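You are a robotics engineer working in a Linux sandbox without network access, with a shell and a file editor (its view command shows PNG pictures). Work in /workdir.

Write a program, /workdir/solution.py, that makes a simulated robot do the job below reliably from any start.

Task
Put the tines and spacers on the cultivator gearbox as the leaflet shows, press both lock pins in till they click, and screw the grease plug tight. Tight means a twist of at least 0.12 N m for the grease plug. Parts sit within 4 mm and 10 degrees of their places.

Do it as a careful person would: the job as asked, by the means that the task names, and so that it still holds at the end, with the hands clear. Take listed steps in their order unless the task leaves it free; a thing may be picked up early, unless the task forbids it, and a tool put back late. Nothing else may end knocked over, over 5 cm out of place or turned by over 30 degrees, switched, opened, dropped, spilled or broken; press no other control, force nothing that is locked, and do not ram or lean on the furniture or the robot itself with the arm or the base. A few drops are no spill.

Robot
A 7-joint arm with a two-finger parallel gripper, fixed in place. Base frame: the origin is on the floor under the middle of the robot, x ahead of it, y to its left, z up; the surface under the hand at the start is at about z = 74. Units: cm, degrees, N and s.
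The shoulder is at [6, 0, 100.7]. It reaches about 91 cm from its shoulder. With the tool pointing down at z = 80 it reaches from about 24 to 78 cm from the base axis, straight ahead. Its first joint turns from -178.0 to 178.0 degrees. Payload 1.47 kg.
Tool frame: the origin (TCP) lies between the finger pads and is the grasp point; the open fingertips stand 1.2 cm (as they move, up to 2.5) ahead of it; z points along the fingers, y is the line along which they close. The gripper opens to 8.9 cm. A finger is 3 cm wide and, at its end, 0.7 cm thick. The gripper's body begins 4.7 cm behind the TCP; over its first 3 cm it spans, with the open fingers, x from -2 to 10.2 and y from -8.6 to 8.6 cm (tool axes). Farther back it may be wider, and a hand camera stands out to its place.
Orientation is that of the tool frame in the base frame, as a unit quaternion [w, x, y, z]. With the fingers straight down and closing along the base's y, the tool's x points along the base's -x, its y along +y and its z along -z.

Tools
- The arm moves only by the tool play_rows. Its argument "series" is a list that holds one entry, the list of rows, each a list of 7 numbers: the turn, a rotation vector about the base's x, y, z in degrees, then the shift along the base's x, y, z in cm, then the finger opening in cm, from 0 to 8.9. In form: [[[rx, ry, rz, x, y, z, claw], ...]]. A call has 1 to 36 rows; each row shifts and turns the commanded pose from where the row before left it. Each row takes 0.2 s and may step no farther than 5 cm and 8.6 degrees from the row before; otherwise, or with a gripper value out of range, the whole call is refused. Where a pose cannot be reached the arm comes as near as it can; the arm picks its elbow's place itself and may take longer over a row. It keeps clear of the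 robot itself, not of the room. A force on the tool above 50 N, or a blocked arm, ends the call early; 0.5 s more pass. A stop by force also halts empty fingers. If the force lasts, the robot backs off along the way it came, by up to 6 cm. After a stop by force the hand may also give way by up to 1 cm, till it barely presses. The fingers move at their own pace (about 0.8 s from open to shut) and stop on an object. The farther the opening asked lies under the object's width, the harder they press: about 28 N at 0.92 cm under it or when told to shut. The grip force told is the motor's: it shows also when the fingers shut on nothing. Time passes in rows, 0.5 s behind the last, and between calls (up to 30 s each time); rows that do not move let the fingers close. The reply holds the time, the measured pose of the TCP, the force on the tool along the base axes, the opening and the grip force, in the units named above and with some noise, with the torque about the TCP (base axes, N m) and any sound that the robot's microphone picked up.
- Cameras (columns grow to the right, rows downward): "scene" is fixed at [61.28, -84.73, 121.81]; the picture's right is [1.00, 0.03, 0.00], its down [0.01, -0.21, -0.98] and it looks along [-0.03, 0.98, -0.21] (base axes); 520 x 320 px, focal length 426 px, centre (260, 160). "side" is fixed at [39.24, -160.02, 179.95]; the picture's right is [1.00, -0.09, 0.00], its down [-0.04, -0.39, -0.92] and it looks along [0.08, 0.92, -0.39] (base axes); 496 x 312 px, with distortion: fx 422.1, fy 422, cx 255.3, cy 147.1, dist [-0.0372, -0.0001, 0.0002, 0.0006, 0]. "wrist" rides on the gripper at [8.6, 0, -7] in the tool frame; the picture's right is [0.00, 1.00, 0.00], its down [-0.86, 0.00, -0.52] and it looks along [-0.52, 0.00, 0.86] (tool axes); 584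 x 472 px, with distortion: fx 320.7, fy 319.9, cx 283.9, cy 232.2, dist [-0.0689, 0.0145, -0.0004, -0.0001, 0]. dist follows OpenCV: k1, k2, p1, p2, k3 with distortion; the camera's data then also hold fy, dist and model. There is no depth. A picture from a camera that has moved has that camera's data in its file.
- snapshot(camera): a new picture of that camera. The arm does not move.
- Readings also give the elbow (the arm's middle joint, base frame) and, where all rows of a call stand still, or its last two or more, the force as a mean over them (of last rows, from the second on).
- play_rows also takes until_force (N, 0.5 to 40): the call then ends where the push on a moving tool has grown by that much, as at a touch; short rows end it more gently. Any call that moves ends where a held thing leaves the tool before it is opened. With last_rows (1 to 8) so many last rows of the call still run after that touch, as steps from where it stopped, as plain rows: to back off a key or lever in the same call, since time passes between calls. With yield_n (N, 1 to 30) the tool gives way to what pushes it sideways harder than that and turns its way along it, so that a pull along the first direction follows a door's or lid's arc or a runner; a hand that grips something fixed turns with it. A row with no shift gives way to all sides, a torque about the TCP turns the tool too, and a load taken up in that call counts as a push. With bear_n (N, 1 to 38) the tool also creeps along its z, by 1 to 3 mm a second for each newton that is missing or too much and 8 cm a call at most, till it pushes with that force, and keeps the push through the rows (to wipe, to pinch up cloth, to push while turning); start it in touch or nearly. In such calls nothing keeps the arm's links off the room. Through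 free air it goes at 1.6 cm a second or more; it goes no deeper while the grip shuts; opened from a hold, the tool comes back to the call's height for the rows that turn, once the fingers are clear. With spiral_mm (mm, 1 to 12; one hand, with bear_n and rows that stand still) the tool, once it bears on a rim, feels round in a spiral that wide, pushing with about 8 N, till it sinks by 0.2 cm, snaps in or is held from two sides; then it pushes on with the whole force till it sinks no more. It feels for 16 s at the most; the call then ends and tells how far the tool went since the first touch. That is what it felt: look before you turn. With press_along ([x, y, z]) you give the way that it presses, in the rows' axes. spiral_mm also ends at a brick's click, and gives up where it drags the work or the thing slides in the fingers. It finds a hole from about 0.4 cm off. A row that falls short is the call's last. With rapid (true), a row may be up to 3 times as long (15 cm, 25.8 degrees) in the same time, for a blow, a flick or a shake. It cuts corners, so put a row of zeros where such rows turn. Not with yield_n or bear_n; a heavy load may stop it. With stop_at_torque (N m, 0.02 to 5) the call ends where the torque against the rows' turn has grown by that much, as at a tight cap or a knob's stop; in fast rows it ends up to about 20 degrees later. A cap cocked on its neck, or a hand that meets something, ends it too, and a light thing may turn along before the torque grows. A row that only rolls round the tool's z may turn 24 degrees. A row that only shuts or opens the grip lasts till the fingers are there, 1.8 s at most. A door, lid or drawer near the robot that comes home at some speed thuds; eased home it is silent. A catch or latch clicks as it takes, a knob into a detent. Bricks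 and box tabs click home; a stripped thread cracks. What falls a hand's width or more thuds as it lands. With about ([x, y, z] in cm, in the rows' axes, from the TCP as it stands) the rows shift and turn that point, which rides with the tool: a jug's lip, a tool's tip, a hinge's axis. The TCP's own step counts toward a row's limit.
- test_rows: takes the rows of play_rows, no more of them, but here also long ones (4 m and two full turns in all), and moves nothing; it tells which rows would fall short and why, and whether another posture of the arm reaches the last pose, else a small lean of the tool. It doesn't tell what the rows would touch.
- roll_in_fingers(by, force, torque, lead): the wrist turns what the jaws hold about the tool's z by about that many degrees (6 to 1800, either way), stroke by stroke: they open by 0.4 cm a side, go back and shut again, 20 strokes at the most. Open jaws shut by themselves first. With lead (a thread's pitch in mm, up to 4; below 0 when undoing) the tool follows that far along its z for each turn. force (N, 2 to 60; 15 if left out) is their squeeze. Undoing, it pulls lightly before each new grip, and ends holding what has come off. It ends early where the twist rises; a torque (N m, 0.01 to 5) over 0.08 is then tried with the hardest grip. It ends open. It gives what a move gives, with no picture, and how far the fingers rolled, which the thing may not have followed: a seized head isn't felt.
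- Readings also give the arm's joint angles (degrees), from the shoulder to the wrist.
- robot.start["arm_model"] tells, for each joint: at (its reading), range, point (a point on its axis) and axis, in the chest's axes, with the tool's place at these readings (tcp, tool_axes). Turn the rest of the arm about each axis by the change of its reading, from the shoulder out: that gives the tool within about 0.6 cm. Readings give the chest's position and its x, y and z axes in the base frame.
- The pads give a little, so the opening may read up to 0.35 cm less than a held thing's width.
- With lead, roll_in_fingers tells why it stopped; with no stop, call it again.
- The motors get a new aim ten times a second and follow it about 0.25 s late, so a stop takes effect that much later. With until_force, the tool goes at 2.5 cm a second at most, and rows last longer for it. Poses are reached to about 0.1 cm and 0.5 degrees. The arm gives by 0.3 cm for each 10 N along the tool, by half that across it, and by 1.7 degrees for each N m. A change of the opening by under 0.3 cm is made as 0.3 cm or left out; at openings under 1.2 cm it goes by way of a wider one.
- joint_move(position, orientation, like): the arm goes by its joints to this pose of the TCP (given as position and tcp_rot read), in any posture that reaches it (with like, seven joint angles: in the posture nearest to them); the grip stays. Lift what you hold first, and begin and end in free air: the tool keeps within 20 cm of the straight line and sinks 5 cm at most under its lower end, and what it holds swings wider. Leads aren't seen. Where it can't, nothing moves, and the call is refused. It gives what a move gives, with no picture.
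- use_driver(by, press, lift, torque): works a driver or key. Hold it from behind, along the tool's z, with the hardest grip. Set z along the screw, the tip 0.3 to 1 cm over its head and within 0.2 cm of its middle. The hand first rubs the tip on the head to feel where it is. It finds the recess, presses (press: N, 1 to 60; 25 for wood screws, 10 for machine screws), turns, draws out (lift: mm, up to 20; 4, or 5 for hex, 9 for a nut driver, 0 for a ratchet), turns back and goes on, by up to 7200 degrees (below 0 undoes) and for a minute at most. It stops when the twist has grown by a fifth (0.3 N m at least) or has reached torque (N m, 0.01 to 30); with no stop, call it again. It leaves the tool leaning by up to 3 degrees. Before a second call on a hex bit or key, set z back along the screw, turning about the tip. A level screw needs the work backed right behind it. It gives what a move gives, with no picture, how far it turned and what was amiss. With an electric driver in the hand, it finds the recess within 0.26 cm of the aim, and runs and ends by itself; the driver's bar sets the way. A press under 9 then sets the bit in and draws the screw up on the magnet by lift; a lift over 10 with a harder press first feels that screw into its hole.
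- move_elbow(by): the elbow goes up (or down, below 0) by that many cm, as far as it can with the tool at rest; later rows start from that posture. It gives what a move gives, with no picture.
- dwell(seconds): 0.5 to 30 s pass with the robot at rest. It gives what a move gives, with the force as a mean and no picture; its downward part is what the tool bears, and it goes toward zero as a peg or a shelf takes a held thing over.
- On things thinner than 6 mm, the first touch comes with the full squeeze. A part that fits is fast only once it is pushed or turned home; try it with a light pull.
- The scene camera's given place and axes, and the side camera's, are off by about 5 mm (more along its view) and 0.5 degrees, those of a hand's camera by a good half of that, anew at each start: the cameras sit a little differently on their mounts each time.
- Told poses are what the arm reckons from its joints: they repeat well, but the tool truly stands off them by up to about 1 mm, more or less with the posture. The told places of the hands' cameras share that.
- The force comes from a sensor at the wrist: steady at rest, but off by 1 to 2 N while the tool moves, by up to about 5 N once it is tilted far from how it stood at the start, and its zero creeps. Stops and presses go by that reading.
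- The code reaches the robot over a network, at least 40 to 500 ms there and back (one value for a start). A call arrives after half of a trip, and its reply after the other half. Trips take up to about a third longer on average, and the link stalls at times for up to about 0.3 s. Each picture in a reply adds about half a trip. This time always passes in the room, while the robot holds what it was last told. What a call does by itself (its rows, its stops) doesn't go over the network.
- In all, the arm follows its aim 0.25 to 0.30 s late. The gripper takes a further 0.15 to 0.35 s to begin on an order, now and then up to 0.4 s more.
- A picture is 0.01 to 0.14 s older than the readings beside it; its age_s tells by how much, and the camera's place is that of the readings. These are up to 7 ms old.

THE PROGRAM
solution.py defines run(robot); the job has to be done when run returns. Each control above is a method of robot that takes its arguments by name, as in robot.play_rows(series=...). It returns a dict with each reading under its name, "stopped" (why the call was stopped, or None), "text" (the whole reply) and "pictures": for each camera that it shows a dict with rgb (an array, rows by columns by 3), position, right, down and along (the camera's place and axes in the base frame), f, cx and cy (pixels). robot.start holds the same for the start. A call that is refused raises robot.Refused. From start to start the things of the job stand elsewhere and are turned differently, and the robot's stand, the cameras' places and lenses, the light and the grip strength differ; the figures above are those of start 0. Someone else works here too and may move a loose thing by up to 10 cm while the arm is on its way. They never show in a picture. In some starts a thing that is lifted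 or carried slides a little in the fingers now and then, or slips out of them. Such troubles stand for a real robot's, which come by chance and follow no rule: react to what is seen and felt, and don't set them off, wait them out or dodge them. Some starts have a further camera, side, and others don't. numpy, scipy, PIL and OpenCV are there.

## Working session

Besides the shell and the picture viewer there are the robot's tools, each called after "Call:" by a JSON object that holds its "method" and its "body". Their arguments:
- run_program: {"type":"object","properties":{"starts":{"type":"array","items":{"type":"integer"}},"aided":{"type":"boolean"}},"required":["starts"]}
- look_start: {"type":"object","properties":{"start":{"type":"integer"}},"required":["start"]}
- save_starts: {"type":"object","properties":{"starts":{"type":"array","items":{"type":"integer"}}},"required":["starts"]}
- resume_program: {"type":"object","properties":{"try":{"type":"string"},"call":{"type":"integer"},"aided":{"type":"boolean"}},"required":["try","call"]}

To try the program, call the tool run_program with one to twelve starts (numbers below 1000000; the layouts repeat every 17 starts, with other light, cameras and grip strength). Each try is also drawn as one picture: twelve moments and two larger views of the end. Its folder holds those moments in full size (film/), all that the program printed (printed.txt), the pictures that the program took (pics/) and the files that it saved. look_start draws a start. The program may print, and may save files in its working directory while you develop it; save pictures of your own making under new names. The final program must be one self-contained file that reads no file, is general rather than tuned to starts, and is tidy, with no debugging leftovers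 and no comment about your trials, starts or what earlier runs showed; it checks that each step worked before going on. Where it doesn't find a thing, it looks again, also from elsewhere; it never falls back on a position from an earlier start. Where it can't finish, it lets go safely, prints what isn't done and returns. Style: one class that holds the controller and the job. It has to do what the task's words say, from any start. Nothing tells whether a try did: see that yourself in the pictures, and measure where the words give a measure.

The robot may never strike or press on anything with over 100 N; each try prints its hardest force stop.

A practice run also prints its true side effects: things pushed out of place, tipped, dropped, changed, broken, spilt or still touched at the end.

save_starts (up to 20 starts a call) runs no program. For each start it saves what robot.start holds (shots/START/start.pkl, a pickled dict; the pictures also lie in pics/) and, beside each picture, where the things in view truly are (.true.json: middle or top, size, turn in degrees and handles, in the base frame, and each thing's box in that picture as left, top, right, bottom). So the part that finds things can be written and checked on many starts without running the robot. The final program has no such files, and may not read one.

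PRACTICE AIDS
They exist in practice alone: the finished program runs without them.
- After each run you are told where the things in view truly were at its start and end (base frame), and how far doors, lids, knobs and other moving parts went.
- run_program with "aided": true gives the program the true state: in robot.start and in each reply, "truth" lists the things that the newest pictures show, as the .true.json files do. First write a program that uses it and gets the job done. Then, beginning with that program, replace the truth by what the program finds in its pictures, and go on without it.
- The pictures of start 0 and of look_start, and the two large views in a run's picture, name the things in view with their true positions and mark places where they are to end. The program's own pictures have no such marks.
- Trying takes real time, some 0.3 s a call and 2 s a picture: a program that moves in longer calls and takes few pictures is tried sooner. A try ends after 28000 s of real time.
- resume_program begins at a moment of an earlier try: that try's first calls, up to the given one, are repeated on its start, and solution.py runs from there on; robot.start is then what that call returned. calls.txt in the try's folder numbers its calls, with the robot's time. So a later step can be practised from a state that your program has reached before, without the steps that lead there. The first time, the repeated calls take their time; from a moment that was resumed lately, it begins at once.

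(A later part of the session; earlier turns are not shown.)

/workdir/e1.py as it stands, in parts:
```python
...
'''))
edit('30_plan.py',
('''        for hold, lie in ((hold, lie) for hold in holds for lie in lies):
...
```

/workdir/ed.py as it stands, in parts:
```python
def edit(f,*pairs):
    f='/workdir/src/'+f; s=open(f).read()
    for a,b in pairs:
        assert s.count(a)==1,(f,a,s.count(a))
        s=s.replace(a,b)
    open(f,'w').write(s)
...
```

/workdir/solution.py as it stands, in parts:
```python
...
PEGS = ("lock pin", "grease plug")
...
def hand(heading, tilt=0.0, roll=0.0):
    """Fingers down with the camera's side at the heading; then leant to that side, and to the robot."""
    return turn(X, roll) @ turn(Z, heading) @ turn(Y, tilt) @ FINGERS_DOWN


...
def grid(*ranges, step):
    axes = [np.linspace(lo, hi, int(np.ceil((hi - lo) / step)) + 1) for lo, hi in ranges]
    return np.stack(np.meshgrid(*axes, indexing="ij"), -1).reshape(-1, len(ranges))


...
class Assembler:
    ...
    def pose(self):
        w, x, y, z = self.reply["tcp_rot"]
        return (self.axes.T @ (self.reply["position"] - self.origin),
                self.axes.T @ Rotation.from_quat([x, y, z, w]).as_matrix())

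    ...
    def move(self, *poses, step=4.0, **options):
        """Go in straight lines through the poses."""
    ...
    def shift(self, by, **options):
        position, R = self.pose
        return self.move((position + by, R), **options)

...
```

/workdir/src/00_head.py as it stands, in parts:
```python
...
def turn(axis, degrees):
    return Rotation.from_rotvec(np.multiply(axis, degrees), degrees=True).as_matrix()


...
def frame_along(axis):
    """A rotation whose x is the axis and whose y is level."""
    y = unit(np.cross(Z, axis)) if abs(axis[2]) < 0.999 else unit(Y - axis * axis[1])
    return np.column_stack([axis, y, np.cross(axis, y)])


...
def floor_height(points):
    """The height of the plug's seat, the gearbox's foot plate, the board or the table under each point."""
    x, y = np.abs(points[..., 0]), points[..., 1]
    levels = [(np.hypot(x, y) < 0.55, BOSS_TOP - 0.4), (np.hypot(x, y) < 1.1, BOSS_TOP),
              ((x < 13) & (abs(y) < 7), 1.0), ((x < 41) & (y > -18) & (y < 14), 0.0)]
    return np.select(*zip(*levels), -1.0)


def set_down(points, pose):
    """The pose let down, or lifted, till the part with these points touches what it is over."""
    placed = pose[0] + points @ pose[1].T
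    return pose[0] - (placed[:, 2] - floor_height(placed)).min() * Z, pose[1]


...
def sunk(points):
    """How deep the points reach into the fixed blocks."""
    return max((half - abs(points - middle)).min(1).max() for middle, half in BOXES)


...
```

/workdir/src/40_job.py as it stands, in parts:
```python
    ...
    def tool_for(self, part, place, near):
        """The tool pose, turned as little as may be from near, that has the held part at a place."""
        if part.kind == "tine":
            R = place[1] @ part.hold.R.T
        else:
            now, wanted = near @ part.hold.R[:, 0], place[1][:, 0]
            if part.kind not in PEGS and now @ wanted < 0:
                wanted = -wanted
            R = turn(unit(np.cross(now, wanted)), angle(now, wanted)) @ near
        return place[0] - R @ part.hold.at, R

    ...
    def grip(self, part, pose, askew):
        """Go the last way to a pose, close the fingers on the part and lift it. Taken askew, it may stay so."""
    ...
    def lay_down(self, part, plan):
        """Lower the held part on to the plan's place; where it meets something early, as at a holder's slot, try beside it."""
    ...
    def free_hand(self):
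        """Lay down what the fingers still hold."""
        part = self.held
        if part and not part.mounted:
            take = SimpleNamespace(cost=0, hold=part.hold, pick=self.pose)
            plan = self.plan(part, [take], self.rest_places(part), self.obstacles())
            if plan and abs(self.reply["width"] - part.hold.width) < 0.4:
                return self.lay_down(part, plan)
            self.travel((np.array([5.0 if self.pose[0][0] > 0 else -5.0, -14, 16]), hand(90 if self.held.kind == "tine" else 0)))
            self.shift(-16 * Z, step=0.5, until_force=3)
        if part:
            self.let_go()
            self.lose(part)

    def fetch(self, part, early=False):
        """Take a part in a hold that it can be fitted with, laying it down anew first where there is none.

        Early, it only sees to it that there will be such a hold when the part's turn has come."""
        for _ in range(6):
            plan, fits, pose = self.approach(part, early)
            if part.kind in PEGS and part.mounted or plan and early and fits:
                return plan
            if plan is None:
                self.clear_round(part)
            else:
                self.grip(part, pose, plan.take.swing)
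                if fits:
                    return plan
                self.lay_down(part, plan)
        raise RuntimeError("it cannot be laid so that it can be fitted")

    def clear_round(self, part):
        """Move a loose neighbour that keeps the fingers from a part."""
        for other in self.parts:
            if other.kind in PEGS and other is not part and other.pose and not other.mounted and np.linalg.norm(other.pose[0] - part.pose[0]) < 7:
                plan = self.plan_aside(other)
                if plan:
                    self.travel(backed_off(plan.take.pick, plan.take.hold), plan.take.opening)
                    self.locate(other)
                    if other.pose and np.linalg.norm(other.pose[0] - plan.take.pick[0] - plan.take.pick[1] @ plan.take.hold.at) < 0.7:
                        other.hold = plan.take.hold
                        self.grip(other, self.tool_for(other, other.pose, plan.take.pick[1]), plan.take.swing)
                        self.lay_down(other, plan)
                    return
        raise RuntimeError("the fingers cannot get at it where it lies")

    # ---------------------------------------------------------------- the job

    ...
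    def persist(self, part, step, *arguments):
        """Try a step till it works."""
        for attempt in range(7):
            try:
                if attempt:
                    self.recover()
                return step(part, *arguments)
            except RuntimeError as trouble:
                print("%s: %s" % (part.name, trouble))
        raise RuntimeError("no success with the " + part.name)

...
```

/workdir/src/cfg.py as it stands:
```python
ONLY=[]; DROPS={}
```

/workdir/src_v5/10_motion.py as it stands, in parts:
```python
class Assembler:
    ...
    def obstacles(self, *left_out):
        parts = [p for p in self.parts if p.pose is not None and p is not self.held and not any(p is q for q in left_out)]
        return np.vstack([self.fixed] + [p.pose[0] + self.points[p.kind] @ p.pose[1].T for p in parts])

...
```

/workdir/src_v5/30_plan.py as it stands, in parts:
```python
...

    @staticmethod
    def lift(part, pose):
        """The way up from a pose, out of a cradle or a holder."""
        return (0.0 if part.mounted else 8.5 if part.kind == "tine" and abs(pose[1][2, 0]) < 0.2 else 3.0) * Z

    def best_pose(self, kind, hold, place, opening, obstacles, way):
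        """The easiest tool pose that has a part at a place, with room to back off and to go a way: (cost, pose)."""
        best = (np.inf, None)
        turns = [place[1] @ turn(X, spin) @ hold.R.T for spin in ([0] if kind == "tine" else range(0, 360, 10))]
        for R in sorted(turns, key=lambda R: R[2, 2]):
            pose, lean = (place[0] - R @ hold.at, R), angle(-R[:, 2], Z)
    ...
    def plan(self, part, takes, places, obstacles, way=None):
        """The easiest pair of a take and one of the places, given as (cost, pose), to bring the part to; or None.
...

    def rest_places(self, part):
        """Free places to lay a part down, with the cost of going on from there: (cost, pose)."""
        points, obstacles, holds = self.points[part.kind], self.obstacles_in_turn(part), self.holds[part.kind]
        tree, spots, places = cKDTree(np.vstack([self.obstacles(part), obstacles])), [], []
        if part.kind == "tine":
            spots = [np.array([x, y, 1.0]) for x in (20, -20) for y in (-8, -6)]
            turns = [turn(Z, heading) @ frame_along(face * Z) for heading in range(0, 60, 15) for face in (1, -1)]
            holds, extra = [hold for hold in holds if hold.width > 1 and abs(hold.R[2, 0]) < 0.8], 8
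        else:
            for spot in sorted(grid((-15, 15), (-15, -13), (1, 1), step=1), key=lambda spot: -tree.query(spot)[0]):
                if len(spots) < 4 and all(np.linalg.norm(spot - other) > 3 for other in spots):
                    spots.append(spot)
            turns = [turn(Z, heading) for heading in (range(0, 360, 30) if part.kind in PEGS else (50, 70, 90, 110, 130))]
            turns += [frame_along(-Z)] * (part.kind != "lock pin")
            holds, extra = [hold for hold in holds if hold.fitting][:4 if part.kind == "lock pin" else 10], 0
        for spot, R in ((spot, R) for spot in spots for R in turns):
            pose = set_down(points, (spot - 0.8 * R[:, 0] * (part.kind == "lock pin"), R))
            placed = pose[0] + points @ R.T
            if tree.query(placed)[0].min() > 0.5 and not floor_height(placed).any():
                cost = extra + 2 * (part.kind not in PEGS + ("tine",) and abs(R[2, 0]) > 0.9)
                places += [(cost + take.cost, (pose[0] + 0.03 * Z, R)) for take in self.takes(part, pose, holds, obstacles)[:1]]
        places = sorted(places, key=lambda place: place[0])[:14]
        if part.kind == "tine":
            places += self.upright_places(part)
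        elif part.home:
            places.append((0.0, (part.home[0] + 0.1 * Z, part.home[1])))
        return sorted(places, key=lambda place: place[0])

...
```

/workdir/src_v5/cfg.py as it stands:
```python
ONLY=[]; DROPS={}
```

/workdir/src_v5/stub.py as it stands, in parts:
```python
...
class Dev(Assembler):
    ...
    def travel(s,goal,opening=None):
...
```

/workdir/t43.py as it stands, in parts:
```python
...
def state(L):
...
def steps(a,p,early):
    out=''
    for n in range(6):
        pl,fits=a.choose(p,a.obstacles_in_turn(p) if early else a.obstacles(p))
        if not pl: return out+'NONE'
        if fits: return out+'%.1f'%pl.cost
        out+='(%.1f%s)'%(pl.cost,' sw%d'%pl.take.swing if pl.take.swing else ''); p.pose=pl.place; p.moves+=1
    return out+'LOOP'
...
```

```bash
cd /workdir && export OMP_NUM_THREADS=1 && cat > t52.py <<'E'
from t43 import *
def trial(n):
    rng=np.random.default_rng(n); a=state(n%17)
    for p in a.parts[12:]: p.pose=None
    for k,p in enumerate(a.parts[12:]):
        tree=cKDTree(a.obstacles())
        while True:
            wide=k==0 and n%2
            xy=rng.uniform((-40,-23),(40,14)) if wide else rng.uniform((-16,-22),(16,-8))
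            R=frame_along(-Z) if k==2 and rng.random()<0.85 else turn(Z,rng.uniform(0,360))
            q=set_down(a.points[p.kind],(np.r_[xy,3],R)); P=q[0]+a.points[p.kind]@R.T
            if tree.query(P)[0].min()>0.3 and np.ptp(floor_height(P))==0 and P[:,2].min()<1.1 and sunk(P)<0: break
        p.pose=q
    out=[]
    for p in a.parts[12:]:
        q=p.pose; s=steps(a,p,True)
        if 'NONE' in s or 'LOOP' in s: out.append('%s %s ax%s %s'%(p.kind,q[0].round(1),q[1][:,0].round(1),s))
    return n,out
if __name__=='__main__':
    with Pool(2) as P:
        for n,o in P.imap(trial,range(int(sys.argv[1]),int(sys.argv[2]))):
            if o: print(n,'L%d'%(n%17),*o,flush=True)
E
time timeout 570 python t52.py 0 100
```

```text
13 L13 lock pin [29.2  8.6  0.6] ax[ 0.4 -0.9  0. ] NONE
17 L0 lock pin [-5.7 -0.4  1.6] ax[-0.1 -1.   0. ] NONE
33 L16 lock pin [-4.5 -2.   1.6] ax[ 0.8 -0.5  0. ] NONE
41 L7 lock pin [26.2  8.4  0.6] ax[-0.6  0.8  0. ] NONE
49 L15 lock pin [-31.1  10.    0.6] ax[-0.7 -0.7  0. ] NONE
53 L2 lock pin [-39.1   3.6   0.6] ax[-0.5  0.9  0. ] NONE
55 L4 lock pin [26.6  9.2  0.6] ax[0.2 1.  0. ] NONE
57 L6 lock pin [14.7 -5.7  0.6] ax[ 0.5 -0.8  0. ] NONE
73 L5 lock pin [-3.8  4.5  1.6] ax[0.7 0.7 0. ] NONE
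real	9m25.053s
user	18m31.120s
sys	0m0.645s
```

```bash
cd /workdir && export OMP_NUM_THREADS=1 && python - <<'E'
from ed import *
edit('30_plan.py',('''    def rest_places(self, part):''','''    @staticmethod
    def free_spots(tree):
        """The spots on the board's front that are farthest from the obstacles in a tree."""
        spots = []
        for spot in sorted(grid((-15, 15), (-15, -13), (1, 1), step=1), key=lambda spot: -tree.query(spot)[0]):
            if len(spots) < 4 and all(np.linalg.norm(spot - other) > 3 for other in spots):
                spots.append(spot)
        return spots

    def rest_places(self, part):'''),
("tree, spots, places = cKDTree(np.vstack([self.obstacles(part), obstacles])), [], []","tree, places = cKDTree(np.vstack([self.obstacles(part), obstacles])), []"),
('''            for spot in sorted(grid((-15, 15), (-15, -13), (1, 1), step=1), key=lambda spot: -tree.query(spot)[0]):
                if len(spots) < 4 and all(np.linalg.norm(spot - other) > 3 for other in spots):
                    spots.append(spot)
            turns =''','''            spots = self.free_spots(tree)
            turns ='''))
edit('40_job.py',('''            self.travel((np.array([5.0 if self.pose[0][0] > 0 else -5.0, -14, 16]), hand(90 if self.held.kind == "tine" else 0)))
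            self.shift(-16 * Z, step=0.5, until_force=3)
''','''            if part.kind == "tine":
                self.travel((np.array([22.0 * part.side, -8, 18]), hand(90)))
            else:
                self.travel((self.free_spots(cKDTree(self.obstacles()))[0] + 9 * Z, hand(0)))
            self.shift(-self.pose[0][2] * Z, step=0.5, until_force=3)
'''),
('''            if plan is None:
                self.clear_round(part)
            else:
                self.grip(part, pose, plan.take.swing)
                if fits:
                    return plan
                self.lay_down(part, plan)
''','''            if plan:
                self.grip(part, pose, plan.take.swing)
                if fits:
                    return plan
                self.lay_down(part, plan)
            elif not self.clear_round(part):
                if early:
                    return None
                raise RuntimeError("the fingers cannot get at it where it lies")
'''),
('''        """Move a loose neighbour that keeps the fingers from a part."""
        for other in self.parts:
            if other.kind in PEGS and other is not part and other.pose and not other.mounted and np.linalg.norm(other.pose[0] - part.pose[0]) < 7:
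''','''        """Move a loose neighbour that keeps the fingers from a part; False if there is none to move."""
        for other in self.parts:
            if other.kind in PEGS and other is not part and not other.mounted and np.linalg.norm(other.pose[0] - part.pose[0]) < 7:
'''),
('''                    return
        raise RuntimeError("the fingers cannot get at it where it lies")
''','''                    return True
        return False
'''),
("for attempt in range(7):","for attempt in range(9):"))
E
./mk.sh src/stub.py src/cfg.py; python -c "import ast;ast.parse(open('/workdir/solution.py').read())"
```

```text
(no output)
```

Call:
{"method": "run_program", "body": {"starts": [59,60,61,62,63,64,65,66,67,68,69,70], "aided": true}}

```text
start 59: the program ran to its end; ended at 792 s after 387 calls; force stops 0; side effects: none; picture: runs/033_start59/film.png
truly, at the start (base frame, cm): dust cap middle [11.4, 51.7, 77.3], turned -135.0 degrees; short spacer middle [7.1, 55.9, 76.3], turned -135.0 degrees; star tine middle [15.9, 68.9, 82.7], turned 45.0 degrees; long spacer middle [2.4, 60.6, 76.3], turned -135.0 degrees; star tine middle [9.5, 75.3, 82.7], turned 45.0 degrees; end collar middle [-2.3, 65.3, 76.7], turned -135.0 degrees; dust cap middle [37.5, 25.5, 77.3], turned -135.0 degrees; short spacer middle [41.8, 21.3, 76.3], turned -135.0 degrees; star tine middle [54.8, 30.0, 82.7], turned 45.0 degrees; long spacer middle [46.5, 16.5, 76.3], turned -135.0 degrees; star tine middle [61.1, 23.6, 82.7], turned 45.0 degrees; end collar middle [51.2, 11.9, 76.7], turned -135.0 degrees; lock pin middle [12.8, 41.9, 75.0], turned -99.0 degrees; lock pin middle [32.8, 34.2, 75.6], turned 97.0 degrees; grease plug middle [21.9, 36.2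, 76.1], turned 144.0 degrees
truly, at the end (base frame, cm): dust cap middle [31.1, 50.3, 85.9], turned -135.0 degrees; short spacer middle [30.1, 51.3, 85.9], turned -135.0 degrees; star tine middle [28.6, 52.7, 85.9], turned 45.0 degrees; long spacer middle [26.7, 54.6, 85.9], turned -135.0 degrees; star tine middle [24.8, 56.5, 85.9], turned 45.0 degrees; end collar middle [23.6, 57.7, 85.9], turned -135.0 degrees; dust cap middle [36.2, 45.2, 85.9], turned -135.0 degrees; short spacer middle [37.1, 44.2, 85.9], turned -135.0 degrees; star tine middle [38.5, 42.8, 85.9], turned -135.0 degrees; long spacer middle [40.4, 40.9, 85.9], turned 45.0 degrees; star tine middle [42.4, 39.0, 85.9], turned -135.0 degrees; end collar middle [43.6, 37.8, 85.9], turned -135.0 degrees; lock pin middle [22.6, 58.7, 86.5], turned 86.0 degrees; lock pin middle [44.6, 36.8, 86.5], turned -47.0 degrees; grease plug middle [33.6, 47.7, 91.7], turned 66.0 degrees; cultivator gearbox middle [34.7, 48.8, 83.6], turned -45.0 degrees
All parts are on, both pins clicked and the plug is tight.

start 60: the program ran to its end; ended at 831 s after 429 calls; force stops 0; side effects: none; picture: runs/033_start60/film.png
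truly, at the start (base frame, cm): dust cap middle [14.9, 41.1, 77.3], turned -135.0 degrees; short spacer middle [10.6, 45.3, 76.3], turned -135.0 degrees; star tine middle [19.4, 58.3, 82.7], turned 45.0 degrees; long spacer middle [5.9, 50.0, 76.3], turned -135.0 degrees; star tine middle [13.0, 64.7, 82.7], turned 45.0 degrees; end collar middle [1.2, 54.7, 76.7], turned -135.0 degrees; dust cap middle [41.1, 14.9, 77.3], turned -135.0 degrees; short spacer middle [45.3, 10.7, 76.3], turned -135.0 degrees; star tine middle [58.3, 19.4, 82.7], turned 45.0 degrees; long spacer middle [50.0, 5.9, 76.3], turned -135.0 degrees; star tine middle [64.7, 13.1, 82.7], turned 45.0 degrees; end collar middle [54.7, 1.3, 76.7], turned -135.0 degrees; lock pin middle [17.2, 31.5, 75.6], turned 79.0 degrees; grease plug middle [38.9, 20.9, 76.1], turned 22.0 degrees; cultivator gearbox middle [38.2, 38.2, 83.6], turned -45.0 degrees; tine kit board middle [35.7, 35.7, 78.3], turned -45.0 degrees
truly, at the end (base frame, cm): dust cap middle [34.6, 39.7, 85.9], turned -135.0 degrees; short spacer middle [33.5, 40.7, 85.9], turned 45.0 degrees; star tine middle [32.2, 42.1, 85.9], turned -135.0 degrees; long spacer middle [30.2, 44.0, 85.9], turned -135.0 degrees; star tine middle [28.3, 45.9, 85.9], turned -135.0 degrees; end collar middle [27.1, 47.1, 85.9], turned -135.0 degrees; dust cap middle [39.7, 34.6, 85.9], turned -135.0 degrees; short spacer middle [40.6, 33.6, 85.9], turned 45.0 degrees; star tine middle [42.0, 32.2, 85.9], turned 45.0 degrees; long spacer middle [43.9, 30.3, 85.9], turned -135.0 degrees; star tine middle [45.8, 28.3, 85.9], turned 45.0 degrees; end collar middle [47.1, 27.2, 85.9], turned -135.0 degrees; lock pin middle [26.1, 48.1, 86.5], turned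 124.0 degrees; grease plug middle [37.1, 37.1, 91.7], turned 103.0 degrees; cultivator gearbox middle [38.2, 38.2, 83.6], turned -45.0 degrees; tine kit board middle [35.7, 35.7, 78.3], turned -45.0 degrees
right long spacer: it slipped out of the fingers
All parts are on, both pins clicked and the plug is tight.

start 61: the program ran to its end; ended at 58 s after 35 calls; force stops 0; side effects: none; picture: runs/033_start61/film.png
truly, at the start (base frame, cm): dust cap middle [11.4, 44.6, 77.3], turned -135.0 degrees; short spacer middle [7.1, 48.8, 76.3], turned -135.0 degrees; star tine middle [15.9, 61.8, 82.7], turned 45.0 degrees; long spacer middle [2.4, 53.6, 76.3], turned -135.0 degrees; star tine middle [9.5, 68.2, 82.7], turned 45.0 degrees; end collar middle [-2.3, 58.2, 76.7], turned -135.0 degrees; dust cap middle [37.5, 18.4, 77.3], turned -135.0 degrees; short spacer middle [41.8, 14.2, 76.3], turned -135.0 degrees; star tine middle [54.8, 22.9, 82.7], turned 45.0 degrees; long spacer middle [46.5, 9.4, 76.3], turned -135.0 degrees; star tine middle [61.1, 16.6, 82.7], turned 45.0 degrees; end collar middle [51.2, 4.8, 76.7], turned -135.0 degrees; lock pin middle [19.2, 34.4, 75.6], turned 87.0 degrees; lock pin middle [27.3, 25.2, 75.6], turned 5.0 degrees; grease plug middle [27.3, 32.4, 76.1], turned -98.0 degrees; cultivator gearbox middle [34.7, 41.7, 83.6], turned -45.0 degrees
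truly, at the end (base frame, cm): dust cap middle [11.4, 44.6, 77.3], turned -135.0 degrees; short spacer middle [7.1, 48.8, 76.3], turned -135.0 degrees; star tine middle [15.9, 61.8, 82.7], turned 45.0 degrees; long spacer middle [2.4, 53.6, 76.3], turned -135.0 degrees; star tine middle [9.5, 68.2, 82.7], turned 45.0 degrees; end collar middle [-2.3, 58.2, 76.7], turned -135.0 degrees; dust cap middle [37.5, 18.4, 77.3], turned -135.0 degrees; short spacer middle [41.8, 14.2, 76.3], turned -135.0 degrees; star tine middle [54.8, 22.9, 82.7], turned 45.0 degrees; long spacer middle [46.5, 9.4, 76.3], turned -135.0 degrees; star tine middle [61.1, 16.6, 82.7], turned 45.0 degrees; end collar middle [51.2, 4.8, 76.7], turned -135.0 degrees; lock pin middle [19.2, 34.4, 75.6], turned 87.0 degrees; lock pin middle [27.3, 25.2, 75.6], turned 5.0 degrees; grease plug middle [27.3, 32.4, 76.1], turned -98.0 degrees; cultivator gearbox middle [34.7, 41.7, 83.6], turned -45.0 degrees
Stopped: the arm fell short of a pose
Not done: right dust cap, left dust cap, right short spacer, left short spacer, right tine, left tine, right long spacer, left long spacer, right tine, left tine, right end collar, left end collar, right lock pin, left lock pin, grease plug

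start 62: the program ran to its end; ended at 888 s after 450 calls; force stops 0; side effects: none; picture: runs/033_start62/film.png
truly, at the start (base frame, cm): dust cap middle [11.3, 44.6, 77.3], turned -135.0 degrees; short spacer middle [7.1, 48.8, 76.3], turned -135.0 degrees; star tine middle [15.8, 61.8, 82.7], turned 45.0 degrees; long spacer middle [2.4, 53.6, 76.3], turned -135.0 degrees; star tine middle [9.5, 68.2, 82.7], turned 45.0 degrees; end collar middle [-2.3, 58.2, 76.7], turned -135.0 degrees; dust cap middle [37.5, 18.5, 77.3], turned -135.0 degrees; short spacer middle [41.8, 14.2, 76.3], turned -135.0 degrees; star tine middle [54.7, 23.0, 82.7], turned 45.0 degrees; long spacer middle [46.5, 9.5, 76.3], turned -135.0 degrees; star tine middle [61.1, 16.6, 82.7], turned 45.0 degrees; end collar middle [51.2, 4.8, 76.7], turned -135.0 degrees; lock pin middle [23.4, 37.7, 75.7], turned 164.0 degrees; lock pin middle [25.5, 29.6, 75.6], turned 89.0 degrees; grease plug middle [28.2, 21.2, 76.1], turned 111.0 degrees; cultivator gearbox middle [34.6, 41.7, 83.6], turned -45.0 degrees
truly, at the end (base frame, cm): dust cap middle [31.1, 43.2, 85.9], turned -135.0 degrees; short spacer middle [30.1, 44.2, 85.9], turned -135.0 degrees; star tine middle [28.7, 45.7, 85.9], turned -135.0 degrees; long spacer middle [26.7, 47.5, 85.9], turned -135.0 degrees; star tine middle [24.8, 49.4, 85.9], turned 45.0 degrees; end collar middle [23.6, 50.6, 85.9], turned -135.0 degrees; dust cap middle [36.1, 38.1, 85.9], turned 45.0 degrees; short spacer middle [37.1, 37.1, 85.9], turned -135.0 degrees; star tine middle [38.6, 35.8, 85.9], turned -135.0 degrees; long spacer middle [40.4, 33.8, 85.9], turned 45.0 degrees; star tine middle [42.3,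 31.9, 85.9], turned 45.0 degrees; end collar middle [43.6, 30.7, 85.9], turned -135.0 degrees; lock pin middle [22.6, 51.7, 86.5], turned -177.0 degrees; lock pin middle [44.6, 29.7, 86.5], turned -80.0 degrees; grease plug middle [33.6, 40.7, 91.7], turned 57.0 degrees; cultivator gearbox middle [34.6, 41.7, 83.6], turned -45.0 degrees
left end collar: it slipped out of the fingers
All parts are on, both pins clicked and the plug is tight.

start 63: the program ran to its end; ended at 847 s after 373 calls; force stops 0; side effects: none; picture: runs/033_start63/film.png
truly, at the start (base frame, cm): dust cap middle [32.6, 44.6, 77.3], turned -135.0 degrees; short spacer middle [28.3, 48.8, 76.3], turned -135.0 degrees; star tine middle [37.1, 61.8, 82.7], turned 45.0 degrees; long spacer middle [23.6, 53.6, 76.3], turned -135.0 degrees; star tine middle [30.7, 68.2, 82.7], turned 45.0 degrees; end collar middle [18.9, 58.2, 76.7], turned -135.0 degrees; dust cap middle [58.7, 18.4, 77.3], turned -135.0 degrees; short spacer middle [63.0, 14.2, 76.3], turned -135.0 degrees; star tine middle [76.0, 22.9, 82.7], turned 45.0 degrees; long spacer middle [67.7, 9.4, 76.3], turned -135.0 degrees; star tine middle [82.3, 16.6, 82.7], turned 45.0 degrees; end collar middle [72.4, 4.8, 76.7], turned -135.0 degrees; lock pin middle [43.5, 38.8, 75.6], turned 97.0 degrees; lock pin middle [56.1, 24.7, 75.6], turned 5.0 degrees; grease plug middle [49.3, 30.0, 76.2], turned 63.0 degrees
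truly, at the end (base frame, cm): dust cap middle [52.3, 43.2, 85.9], turned -135.0 degrees; short spacer middle [51.3, 44.2, 85.9], turned -135.0 degrees; star tine middle [49.9, 45.6, 85.9], turned -135.0 degrees; long spacer middle [48.0, 47.6, 85.9], turned -135.0 degrees; star tine middle [46.0, 49.4, 85.9], turned 45.0 degrees; end collar middle [44.9, 50.7, 85.9], turned -135.0 degrees; dust cap middle [57.4, 38.1, 85.9], turned -135.0 degrees; short spacer middle [58.4, 37.2, 85.9], turned -135.0 degrees; star tine middle [59.8, 35.7, 85.9], turned 45.0 degrees; long spacer middle [61.7, 33.8, 85.9], turned 45.0 degrees; star tine middle [63.6, 31.9, 85.9], turned -135.0 degrees; end collar middle [64.8, 30.7, 85.9], turned 45.0 degrees; lock pin middle [43.8, 51.7, 86.5], turned 149.0 degrees; lock pin middle [65.8, 29.7, 86.5], turned -85.0 degrees; grease plug middle [54.8, 40.7, 91.7], turned 115.0 degrees; cultivator gearbox middle [55.9, 41.7, 83.6], turned -45.0 degrees
All parts are on, both pins clicked and the plug is tight.

start 64: the program ran to its end; ended at 1035 s after 538 calls; force stops 0; side effects: none; picture: runs/033_start64/film.png
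truly, at the start (base frame, cm): dust cap middle [18.4, 58.7, 77.3], turned -135.0 degrees; short spacer middle [14.2, 63.0, 76.3], turned -135.0 degrees; star tine middle [22.9, 76.0, 82.7], turned 45.0 degrees; long spacer middle [9.4, 67.7, 76.3], turned -135.0 degrees; star tine middle [16.6, 82.3, 82.7], turned 45.0 degrees; end collar middle [4.8, 72.4, 76.7], turned -135.0 degrees; dust cap middle [44.6, 32.6, 77.3], turned -135.0 degrees; short spacer middle [48.8, 28.3, 76.3], turned -135.0 degrees; star tine middle [61.8, 37.1, 82.7], turned 45.0 degrees; long spacer middle [53.6, 23.6, 76.3], turned -135.0 degrees; star tine middle [68.2, 30.7, 82.7], turned 45.0 degrees; end collar middle [58.2, 18.9, 76.7], turned -135.0 degrees; lock pin middle [17.4, 51.5, 75.0], turned -170.0 degrees; lock pin middle [32.9, 40.3, 75.6], turned 50.0 degrees; grease plug middle [30.0, 42.3, 76.1], turned -32.0 degrees; cultivator gearbox middle [41.7, 55.9, 83.6], turned -45.0 degrees
truly, at the end (base frame, cm): dust cap middle [38.1, 57.3, 85.9], turned 45.0 degrees; short spacer middle [37.1, 58.3, 85.9], turned 45.0 degrees; star tine middle [35.7, 59.7, 85.9], turned 45.0 degrees; long spacer middle [33.8, 61.6, 85.9], turned 45.0 degrees; star tine middle [31.8, 63.5, 85.9], turned 45.0 degrees; end collar middle [30.7, 64.7, 85.9], turned 45.0 degrees; dust cap middle [43.2, 52.2, 85.9], turned 45.0 degrees; short spacer middle [44.2, 51.2, 85.9], turned 45.0 degrees; star tine middle [45.6, 49.9, 85.9], turned -135.0 degrees; long spacer middle [47.5, 47.9, 85.9], turned 45.0 degrees; star tine middle [49.4, 46.0, 85.9], turned -135.0 degrees; end collar middle [50.6, 44.8, 85.9], turned -135.0 degrees; lock pin middle [24.9, 54.9, 75.7], turned 105.0 degrees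; lock pin middle [51.6, 43.8, 86.5], turned -75.0 degrees; grease plug middle [30.0, 42.3, 76.1], turned -32.0 degrees; cultivator gearbox middle [41.7, 55.8, 83.6], turned -45.0 degrees
right end collar: it slipped out of the fingers
left end collar: it slipped out of the fingers
left lock pin: the fingers cannot get at it where it lies
left lock pin: the fingers cannot get at it where it lies
left lock pin: the fingers cannot get at it where it lies
left lock pin: the fingers cannot get at it where it lies
left lock pin: the fingers cannot get at it where it lies
left lock pin: the fingers cannot get at it where it lies
left lock pin: the fingers cannot get at it where it lies
left lock pin: the fingers cannot get at it where it lies
left lock pin: the fingers cannot get at it where it lies
Stopped: no success with the left lock pin
Not done: left lock pin, grease plug

start 65: the program ran to its end; ended at 695 s after 343 calls; force stops 1, the hardest at 58 N; side effects: none; picture: runs/033_start65/film.png
truly, at the start (base frame, cm): dust cap middle [29.0, 48.1, 77.3], turned -135.0 degrees; short spacer middle [24.8, 52.4, 76.3], turned -135.0 degrees; star tine middle [33.5, 65.4, 82.7], turned 45.0 degrees; long spacer middle [20.1, 57.1, 76.3], turned -135.0 degrees; star tine middle [27.2, 71.7, 82.7], turned 45.0 degrees; end collar middle [15.4, 61.8, 76.7], turned -135.0 degrees; dust cap middle [55.2, 22.0, 77.3], turned -135.0 degrees; short spacer middle [59.4, 17.7, 76.3], turned -135.0 degrees; star tine middle [72.4, 26.5, 82.7], turned 45.0 degrees; long spacer middle [64.2, 13.0, 76.3], turned -135.0 degrees; star tine middle [78.8, 20.1, 82.7], turned 45.0 degrees; end collar middle [68.8, 8.3, 76.7], turned -135.0 degrees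; lock pin middle [16.1, 54.1, 75.6], turned 40.0 degrees; lock pin middle [46.3, 33.6, 75.6], turned 95.0 degrees; grease plug middle [48.4, 22.3, 76.1], turned -35.0 degrees; cultivator gearbox middle [52.3, 45.3, 83.6], turned -45.0 degrees
truly, at the end (base frame, cm): dust cap middle [48.7, 46.8, 85.9], turned -135.0 degrees; short spacer middle [47.8, 47.8, 85.9], turned -135.0 degrees; star tine middle [46.3, 49.2, 85.9], turned 43.0 degrees; long spacer middle [44.3, 51.2, 85.9], turned -135.0 degrees; star tine middle [42.4, 53.1, 85.9], turned -135.0 degrees; end collar middle [41.2, 54.3, 85.9], turned -135.0 degrees; dust cap middle [53.8, 41.7, 85.9], turned -135.0 degrees; short spacer middle [54.8, 40.7, 85.9], turned 45.0 degrees; star tine middle [56.2, 39.2, 85.9], turned 45.0 degrees; long spacer middle [58.1, 37.3, 85.9], turned 45.0 degrees; star tine middle [60.1, 35.5, 85.9], turned -135.0 degrees; end collar middle [61.2, 34.2, 85.9], turned 45.0 degrees; lock pin middle [40.3, 55.2, 86.5], turned 178.0 degrees; lock pin middle [62.2, 33.2, 86.5], turned -76.0 degrees; grease plug middle [51.3, 44.2, 91.7], turned -33.0 degrees; cultivator gearbox middle [52.3, 45.3, 83.6], turned -45.0 degrees
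All parts are on, both pins clicked and the plug is tight.

start 66: the program ran to its end; ended at 917 s after 373 calls; force stops 0; side effects: none; picture: runs/033_start66/film.png
truly, at the start (base frame, cm): dust cap middle [54.6, 8.5, 77.3], turned 180.0 degrees; short spacer middle [54.6, 14.5, 76.3], turned 180.0 degrees; star tine middle [69.9, 17.5, 82.7], turned 0.0 degrees; long spacer middle [54.6, 21.2, 76.3], turned 180.0 degrees; star tine middle [69.9, 26.5, 82.7], turned 0.0 degrees; end collar middle [54.6, 27.8, 76.7], turned 180.0 degrees; dust cap middle [54.6, -28.5, 77.3], turned 180.0 degrees; short spacer middle [54.6, -34.5, 76.3], turned 180.0 degrees; star tine middle [69.9, -37.5, 82.7], turned 0.0 degrees; long spacer middle [54.6, -41.2, 76.3], turned 180.0 degrees; star tine middle [69.9, -46.5, 82.7], turned 0.0 degrees; end collar middle [54.6, -47.8, 76.7], turned 180.0 degrees; lock pin middle [52.7, -4.1, 75.6], turned 77.0 degrees; lock pin middle [50.1, -6.6, 75.6], turned -17.0 degrees; grease plug middle [51.0, -22.8, 76.1], turned -42.0 degrees; cultivator gearbox middle [69.0, -10.0, 83.6], turned -90.0 degrees
truly, at the end (base frame, cm): dust cap middle [67.5, -6.4, 85.9], turned 180.0 degrees; short spacer middle [67.5, -5.0, 85.9], turned 180.0 degrees; star tine middle [67.5, -3.0, 85.9], turned 180.0 degrees; long spacer middle [67.5, -0.3, 85.9], turned 180.0 degrees; star tine middle [67.5, 2.4, 85.9], turned 180.0 degrees; dust cap middle [67.5, -13.6, 85.9], turned 0.0 degrees; short spacer middle [67.5, -15.0, 85.9], turned 180.0 degrees; star tine middle [67.5, -17.0, 85.9], turned 0.0 degrees; long spacer middle [67.5, -19.7, 85.9], turned 0.0 degrees; star tine middle [67.4, -22.4,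 85.9], turned 0.0 degrees; end collar middle [67.5, -24.1, 85.9], turned 0.0 degrees; lock pin middle [67.5, 5.5, 86.5], turned 128.0 degrees; lock pin middle [67.5, -25.5, 86.5], turned -132.0 degrees; grease plug middle [67.5, -10.0, 91.7], turned -58.0 degrees; cultivator gearbox middle [69.0, -10.0, 83.6], turned -90.0 degrees; tine kit board middle [65.5, -10.0, 78.3], turned -90.0 degrees
right end collar: it slipped out of the fingers
All parts are on, both pins clicked and the plug is tight.

start 67: the program ran to its end; ended at 551 s after 281 calls; force stops 0; side effects: cu outer l is still touched; picture: runs/033_start67/film.png
truly, at the start (base frame, cm): dust cap middle [18.4, 51.7, 77.3], turned -135.0 degrees; short spacer middle [14.2, 55.9, 76.3], turned -135.0 degrees; star tine middle [22.9, 68.9, 82.7], turned 45.0 degrees; long spacer middle [9.4, 60.6, 76.3], turned -135.0 degrees; star tine middle [16.6, 75.3, 82.7], turned 45.0 degrees; end collar middle [4.8, 65.3, 76.7], turned -135.0 degrees; dust cap middle [44.6, 25.5, 77.3], turned -135.0 degrees; short spacer middle [48.8, 21.3, 76.3], turned -135.0 degrees; star tine middle [61.8, 30.0, 82.7], turned 45.0 degrees; long spacer middle [53.6, 16.5, 76.3], turned -135.0 degrees; star tine middle [68.2, 23.6, 82.7], turned 45.0 degrees; lock pin middle [10.0, 49.5, 74.6], turned 35.0 degrees; lock pin middle [35.2, 33.6, 75.6], turned 1.0 degrees; grease plug middle [39.5, 25.3, 76.1], turned -50.0 degrees
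truly, at the end (base frame, cm): star tine middle [35.7, 52.6, 85.9], turned 46.0 degrees; long spacer middle [33.8, 54.6, 85.9], turned -135.0 degrees; star tine middle [16.3, 74.9, 100.7], turned -156.0 degrees; end collar middle [4.8, 65.3, 76.7], turned -135.0 degrees; star tine middle [45.6, 42.8, 85.9], turned 46.0 degrees; star tine middle [49.4, 38.9, 85.9], turned -149.0 degrees; towel middle [13.0, 98.4, 76.2], its own corners [[5.0, 102.0, 74.3], [5.0, 91.2, 74.8], [24.8, 102.3, 74.3], [12.1, 107.4, 76.0]], 25% lying open; cultivator gearbox middle [41.7, 48.8, 83.6], turned -45.0 degrees
right tine: it slipped out of the fingers
left tine: the arm met something: stopped in row 5: the force on the tool changed by as much as was asked; the commanded pose now lies on the row's line, as far along as the tool got
left tine: the arm met something: stopped in row 2: the force on the tool changed by as much as was asked; the commanded pose now lies on the row's line, as far along as the tool got
left tine: the arm met something: stopped in row 2: the force on the tool changed by as much as was asked; the commanded pose now lies on the row's line, as far along as the tool got
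left tine: the arm met something: stopped in row 2: the force on the tool changed by as much as was asked; the commanded pose now lies on the row's line, as far along as the tool got
left tine: the arm met something: stopped in row 2: the force on the tool changed by as much as was asked; the commanded pose now lies on the row's line, as far along as the tool got
left tine: the arm met something: stopped in row 2: the force on the tool changed by as much as was asked; the commanded pose now lies on the row's line, as far along as the tool got
left tine: the arm met something: stopped in row 2: the force on the tool changed by as much as was asked; the commanded pose now lies on the row's line, as far along as the tool got
left tine: the arm met something: stopped in row 2: the force on the tool changed by as much as was asked; the commanded pose now lies on the row's line, as far along as the tool got
left tine: the arm met something: stopped in row 2: the force on the tool changed by as much as was asked; the commanded pose now lies on the row's line, as far along as the tool got
Stopped: no success with the left tine
On leaving: the arm met something: stopped in row 2: the force on the tool changed by as much as was asked; the commanded pose now lies on the row's line, as far along as the tool got
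Not done: left tine, right end collar, left end collar, right lock pin, left lock pin, grease plug

start 68: the program ran to its end; ended at 1034 s after 477 calls; force stops 0; side effects: none; picture: runs/033_start68/film.png
truly, at the start (base frame, cm): dust cap middle [18.4, 58.7, 77.3], turned -135.0 degrees; star tine middle [22.9, 76.0, 82.7], turned 45.0 degrees; long spacer middle [9.4, 67.7, 76.3], turned -135.0 degrees; star tine middle [16.5, 82.3, 82.7], turned 45.0 degrees; dust cap middle [44.6, 32.6, 77.3], turned -135.0 degrees; short spacer middle [48.8, 28.3, 76.3], turned -135.0 degrees; star tine middle [61.8, 37.1, 82.7], turned 45.0 degrees; long spacer middle [53.6, 23.6, 76.3], turned -135.0 degrees; star tine middle [68.2, 30.7, 82.7], turned 45.0 degrees; end collar middle [58.2, 18.9, 76.7], turned -135.0 degrees; lock pin middle [36.0, 42.8, 75.6], turned 105.0 degrees; grease plug middle [26.9, 43.6, 76.1], turned -127.0 degrees
truly, at the end (base frame, cm): dust cap middle [38.1, 57.3, 85.9], turned 45.0 degrees; short spacer middle [37.1, 58.3, 85.9], turned 45.0 degrees; star tine middle [35.6, 59.7, 85.9], turned 45.0 degrees; long spacer middle [33.8, 61.7, 85.9], turned 45.0 degrees; star tine middle [31.8, 63.6, 85.9], turned 45.0 degrees; end collar middle [30.6, 64.8, 85.9], turned 45.0 degrees; dust cap middle [43.2, 52.3, 85.9], turned -135.0 degrees; short spacer middle [44.2, 51.3, 85.9], turned -135.0 degrees; star tine middle [45.6, 49.9, 85.9], turned -135.0 degrees; long spacer middle [47.5, 48.0, 85.9], turned 45.0 degrees; star tine middle [49.4, 46.0, 85.9], turned 45.0 degrees; end collar middle [50.6, 44.9, 85.9], turned -135.0 degrees; lock pin middle [29.6, 65.8, 86.5], turned -168.0 degrees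; lock pin middle [51.6, 43.8, 86.5], turned -74.0 degrees; grease plug middle [40.6, 54.8, 91.7], turned 175.0 degrees; cultivator gearbox middle [41.7, 55.9, 83.6], turned -45.0 degrees
left tine: it slipped out of the fingers
left tine: the arm met something: stopped in row 3: the force on the tool changed by as much as was asked; the commanded pose now lies on the row's line, as far along as the tool got
left tine: the arm fell short of a pose
All parts are on, both pins clicked and the plug is tight.

start 69: the program ran to its end; ended at 822 s after 414 calls; force stops 0; side effects: none; picture: runs/033_start69/film.png
truly, at the start (base frame, cm): dust cap middle [22.0, 55.2, 77.3], turned -135.0 degrees; short spacer middle [17.7, 59.4, 76.3], turned -135.0 degrees; star tine middle [26.4, 72.4, 82.7], turned 45.0 degrees; long spacer middle [13.0, 64.2, 76.3], turned -135.0 degrees; star tine middle [20.1, 78.8, 82.7], turned 45.0 degrees; end collar middle [8.3, 68.9, 76.7], turned -135.0 degrees; dust cap middle [48.1, 29.1, 77.3], turned -135.0 degrees; short spacer middle [52.4, 24.8, 76.3], turned -135.0 degrees; star tine middle [65.4, 33.6, 82.7], turned 45.0 degrees; long spacer middle [57.1, 20.1, 76.3], turned -135.0 degrees; star tine middle [71.7, 27.2, 82.7], turned 45.0 degrees; end collar middle [61.8, 15.4, 76.7], turned -135.0 degrees; lock pin middle [25.5, 46.6, 75.6], turned -15.0 degrees; lock pin middle [37.1, 43.7, 75.6], turned 9.0 degrees; grease plug middle [39.9, 31.5, 76.1], turned -133.0 degrees
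truly, at the end (base frame, cm): dust cap middle [41.6, 53.8, 85.9], turned 45.0 degrees; short spacer middle [40.6, 54.8, 85.9], turned 45.0 degrees; star tine middle [39.2, 56.2, 85.9], turned -135.0 degrees; long spacer middle [37.3, 58.2, 85.9], turned -135.0 degrees; star tine middle [35.4, 60.0, 85.9], turned 45.0 degrees; end collar middle [34.2, 61.3, 85.9], turned 45.0 degrees; dust cap middle [46.7, 48.8, 85.9], turned -135.0 degrees; short spacer middle [47.7, 47.8, 85.9], turned -135.0 degrees; star tine middle [49.2, 46.4, 85.9], turned -135.0 degrees; long spacer middle [51.0, 44.4, 85.9], turned 45.0 degrees; star tine middle [52.9, 42.5, 85.9], turned 45.0 degrees; end collar middle [54.2, 41.3, 85.9], turned -135.0 degrees; lock pin middle [33.2, 62.3, 86.5], turned 152.0 degrees; lock pin middle [55.2, 40.3, 86.5], turned -76.0 degrees; grease plug middle [44.2, 51.3, 91.7], turned -71.0 degrees; cultivator gearbox middle [45.2, 52.4, 83.6], turned -45.0 degrees
right tine: it slipped out of the fingers
All parts are on, both pins clicked and the plug is tight.

start 70: the program ran to its end; ended at 748 s after 347 calls; force stops 0; side effects: none; picture: runs/033_start70/film.png
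truly, at the start (base frame, cm): dust cap middle [18.4, 51.7, 77.3], turned -135.0 degrees; short spacer middle [14.2, 55.9, 76.3], turned -135.0 degrees; star tine middle [22.9, 68.9, 82.7], turned 45.0 degrees; long spacer middle [9.4, 60.6, 76.3], turned -135.0 degrees; star tine middle [16.6, 75.3, 82.7], turned 45.0 degrees; end collar middle [4.8, 65.3, 76.7], turned -135.0 degrees; dust cap middle [44.6, 25.5, 77.3], turned -135.0 degrees; short spacer middle [48.8, 21.3, 76.3], turned -135.0 degrees; star tine middle [61.8, 30.0, 82.7], turned 45.0 degrees; long spacer middle [53.6, 16.5, 76.3], turned -135.0 degrees; star tine middle [68.2, 23.6, 82.7], turned 45.0 degrees; end collar middle [58.2, 11.9, 76.7], turned -135.0 degrees; lock pin middle [26.8, 40.7, 75.6], turned 99.0 degrees; lock pin middle [35.8, 29.1, 75.6], turned 123.0 degrees; grease plug middle [31.3, 32.7, 76.1], turned 103.0 degrees
truly, at the end (base frame, cm): dust cap middle [38.1, 50.3, 85.9], turned -135.0 degrees; short spacer middle [37.1, 51.3, 85.9], turned 45.0 degrees; star tine middle [35.7, 52.7, 85.9], turned -135.0 degrees; long spacer middle [33.8, 54.6, 85.9], turned -135.0 degrees; star tine middle [31.9, 56.5, 85.9], turned 45.0 degrees; end collar middle [30.7, 57.7, 85.9], turned 45.0 degrees; dust cap middle [43.2, 45.2, 85.9], turned -135.0 degrees; short spacer middle [44.2, 44.2, 85.9], turned 45.0 degrees; star tine middle [45.6, 42.8, 85.9], turned -135.0 degrees; long spacer middle [47.5, 40.9, 85.9], turned 45.0 degrees; star tine middle [49.4, 39.0, 85.9], turned -135.0 degrees; end collar middle [50.7, 37.8, 85.9], turned -135.0 degrees; lock pin middle [29.7, 58.7, 86.5], turned 176.0 degrees; lock pin middle [51.6, 36.7, 86.5], turned -76.0 degrees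; grease plug middle [40.7, 47.7, 91.7], turned 47.0 degrees; cultivator gearbox middle [41.7, 48.8, 83.6], turned -45.0 degrees
All parts are on, both pins clicked and the plug is tight.
```

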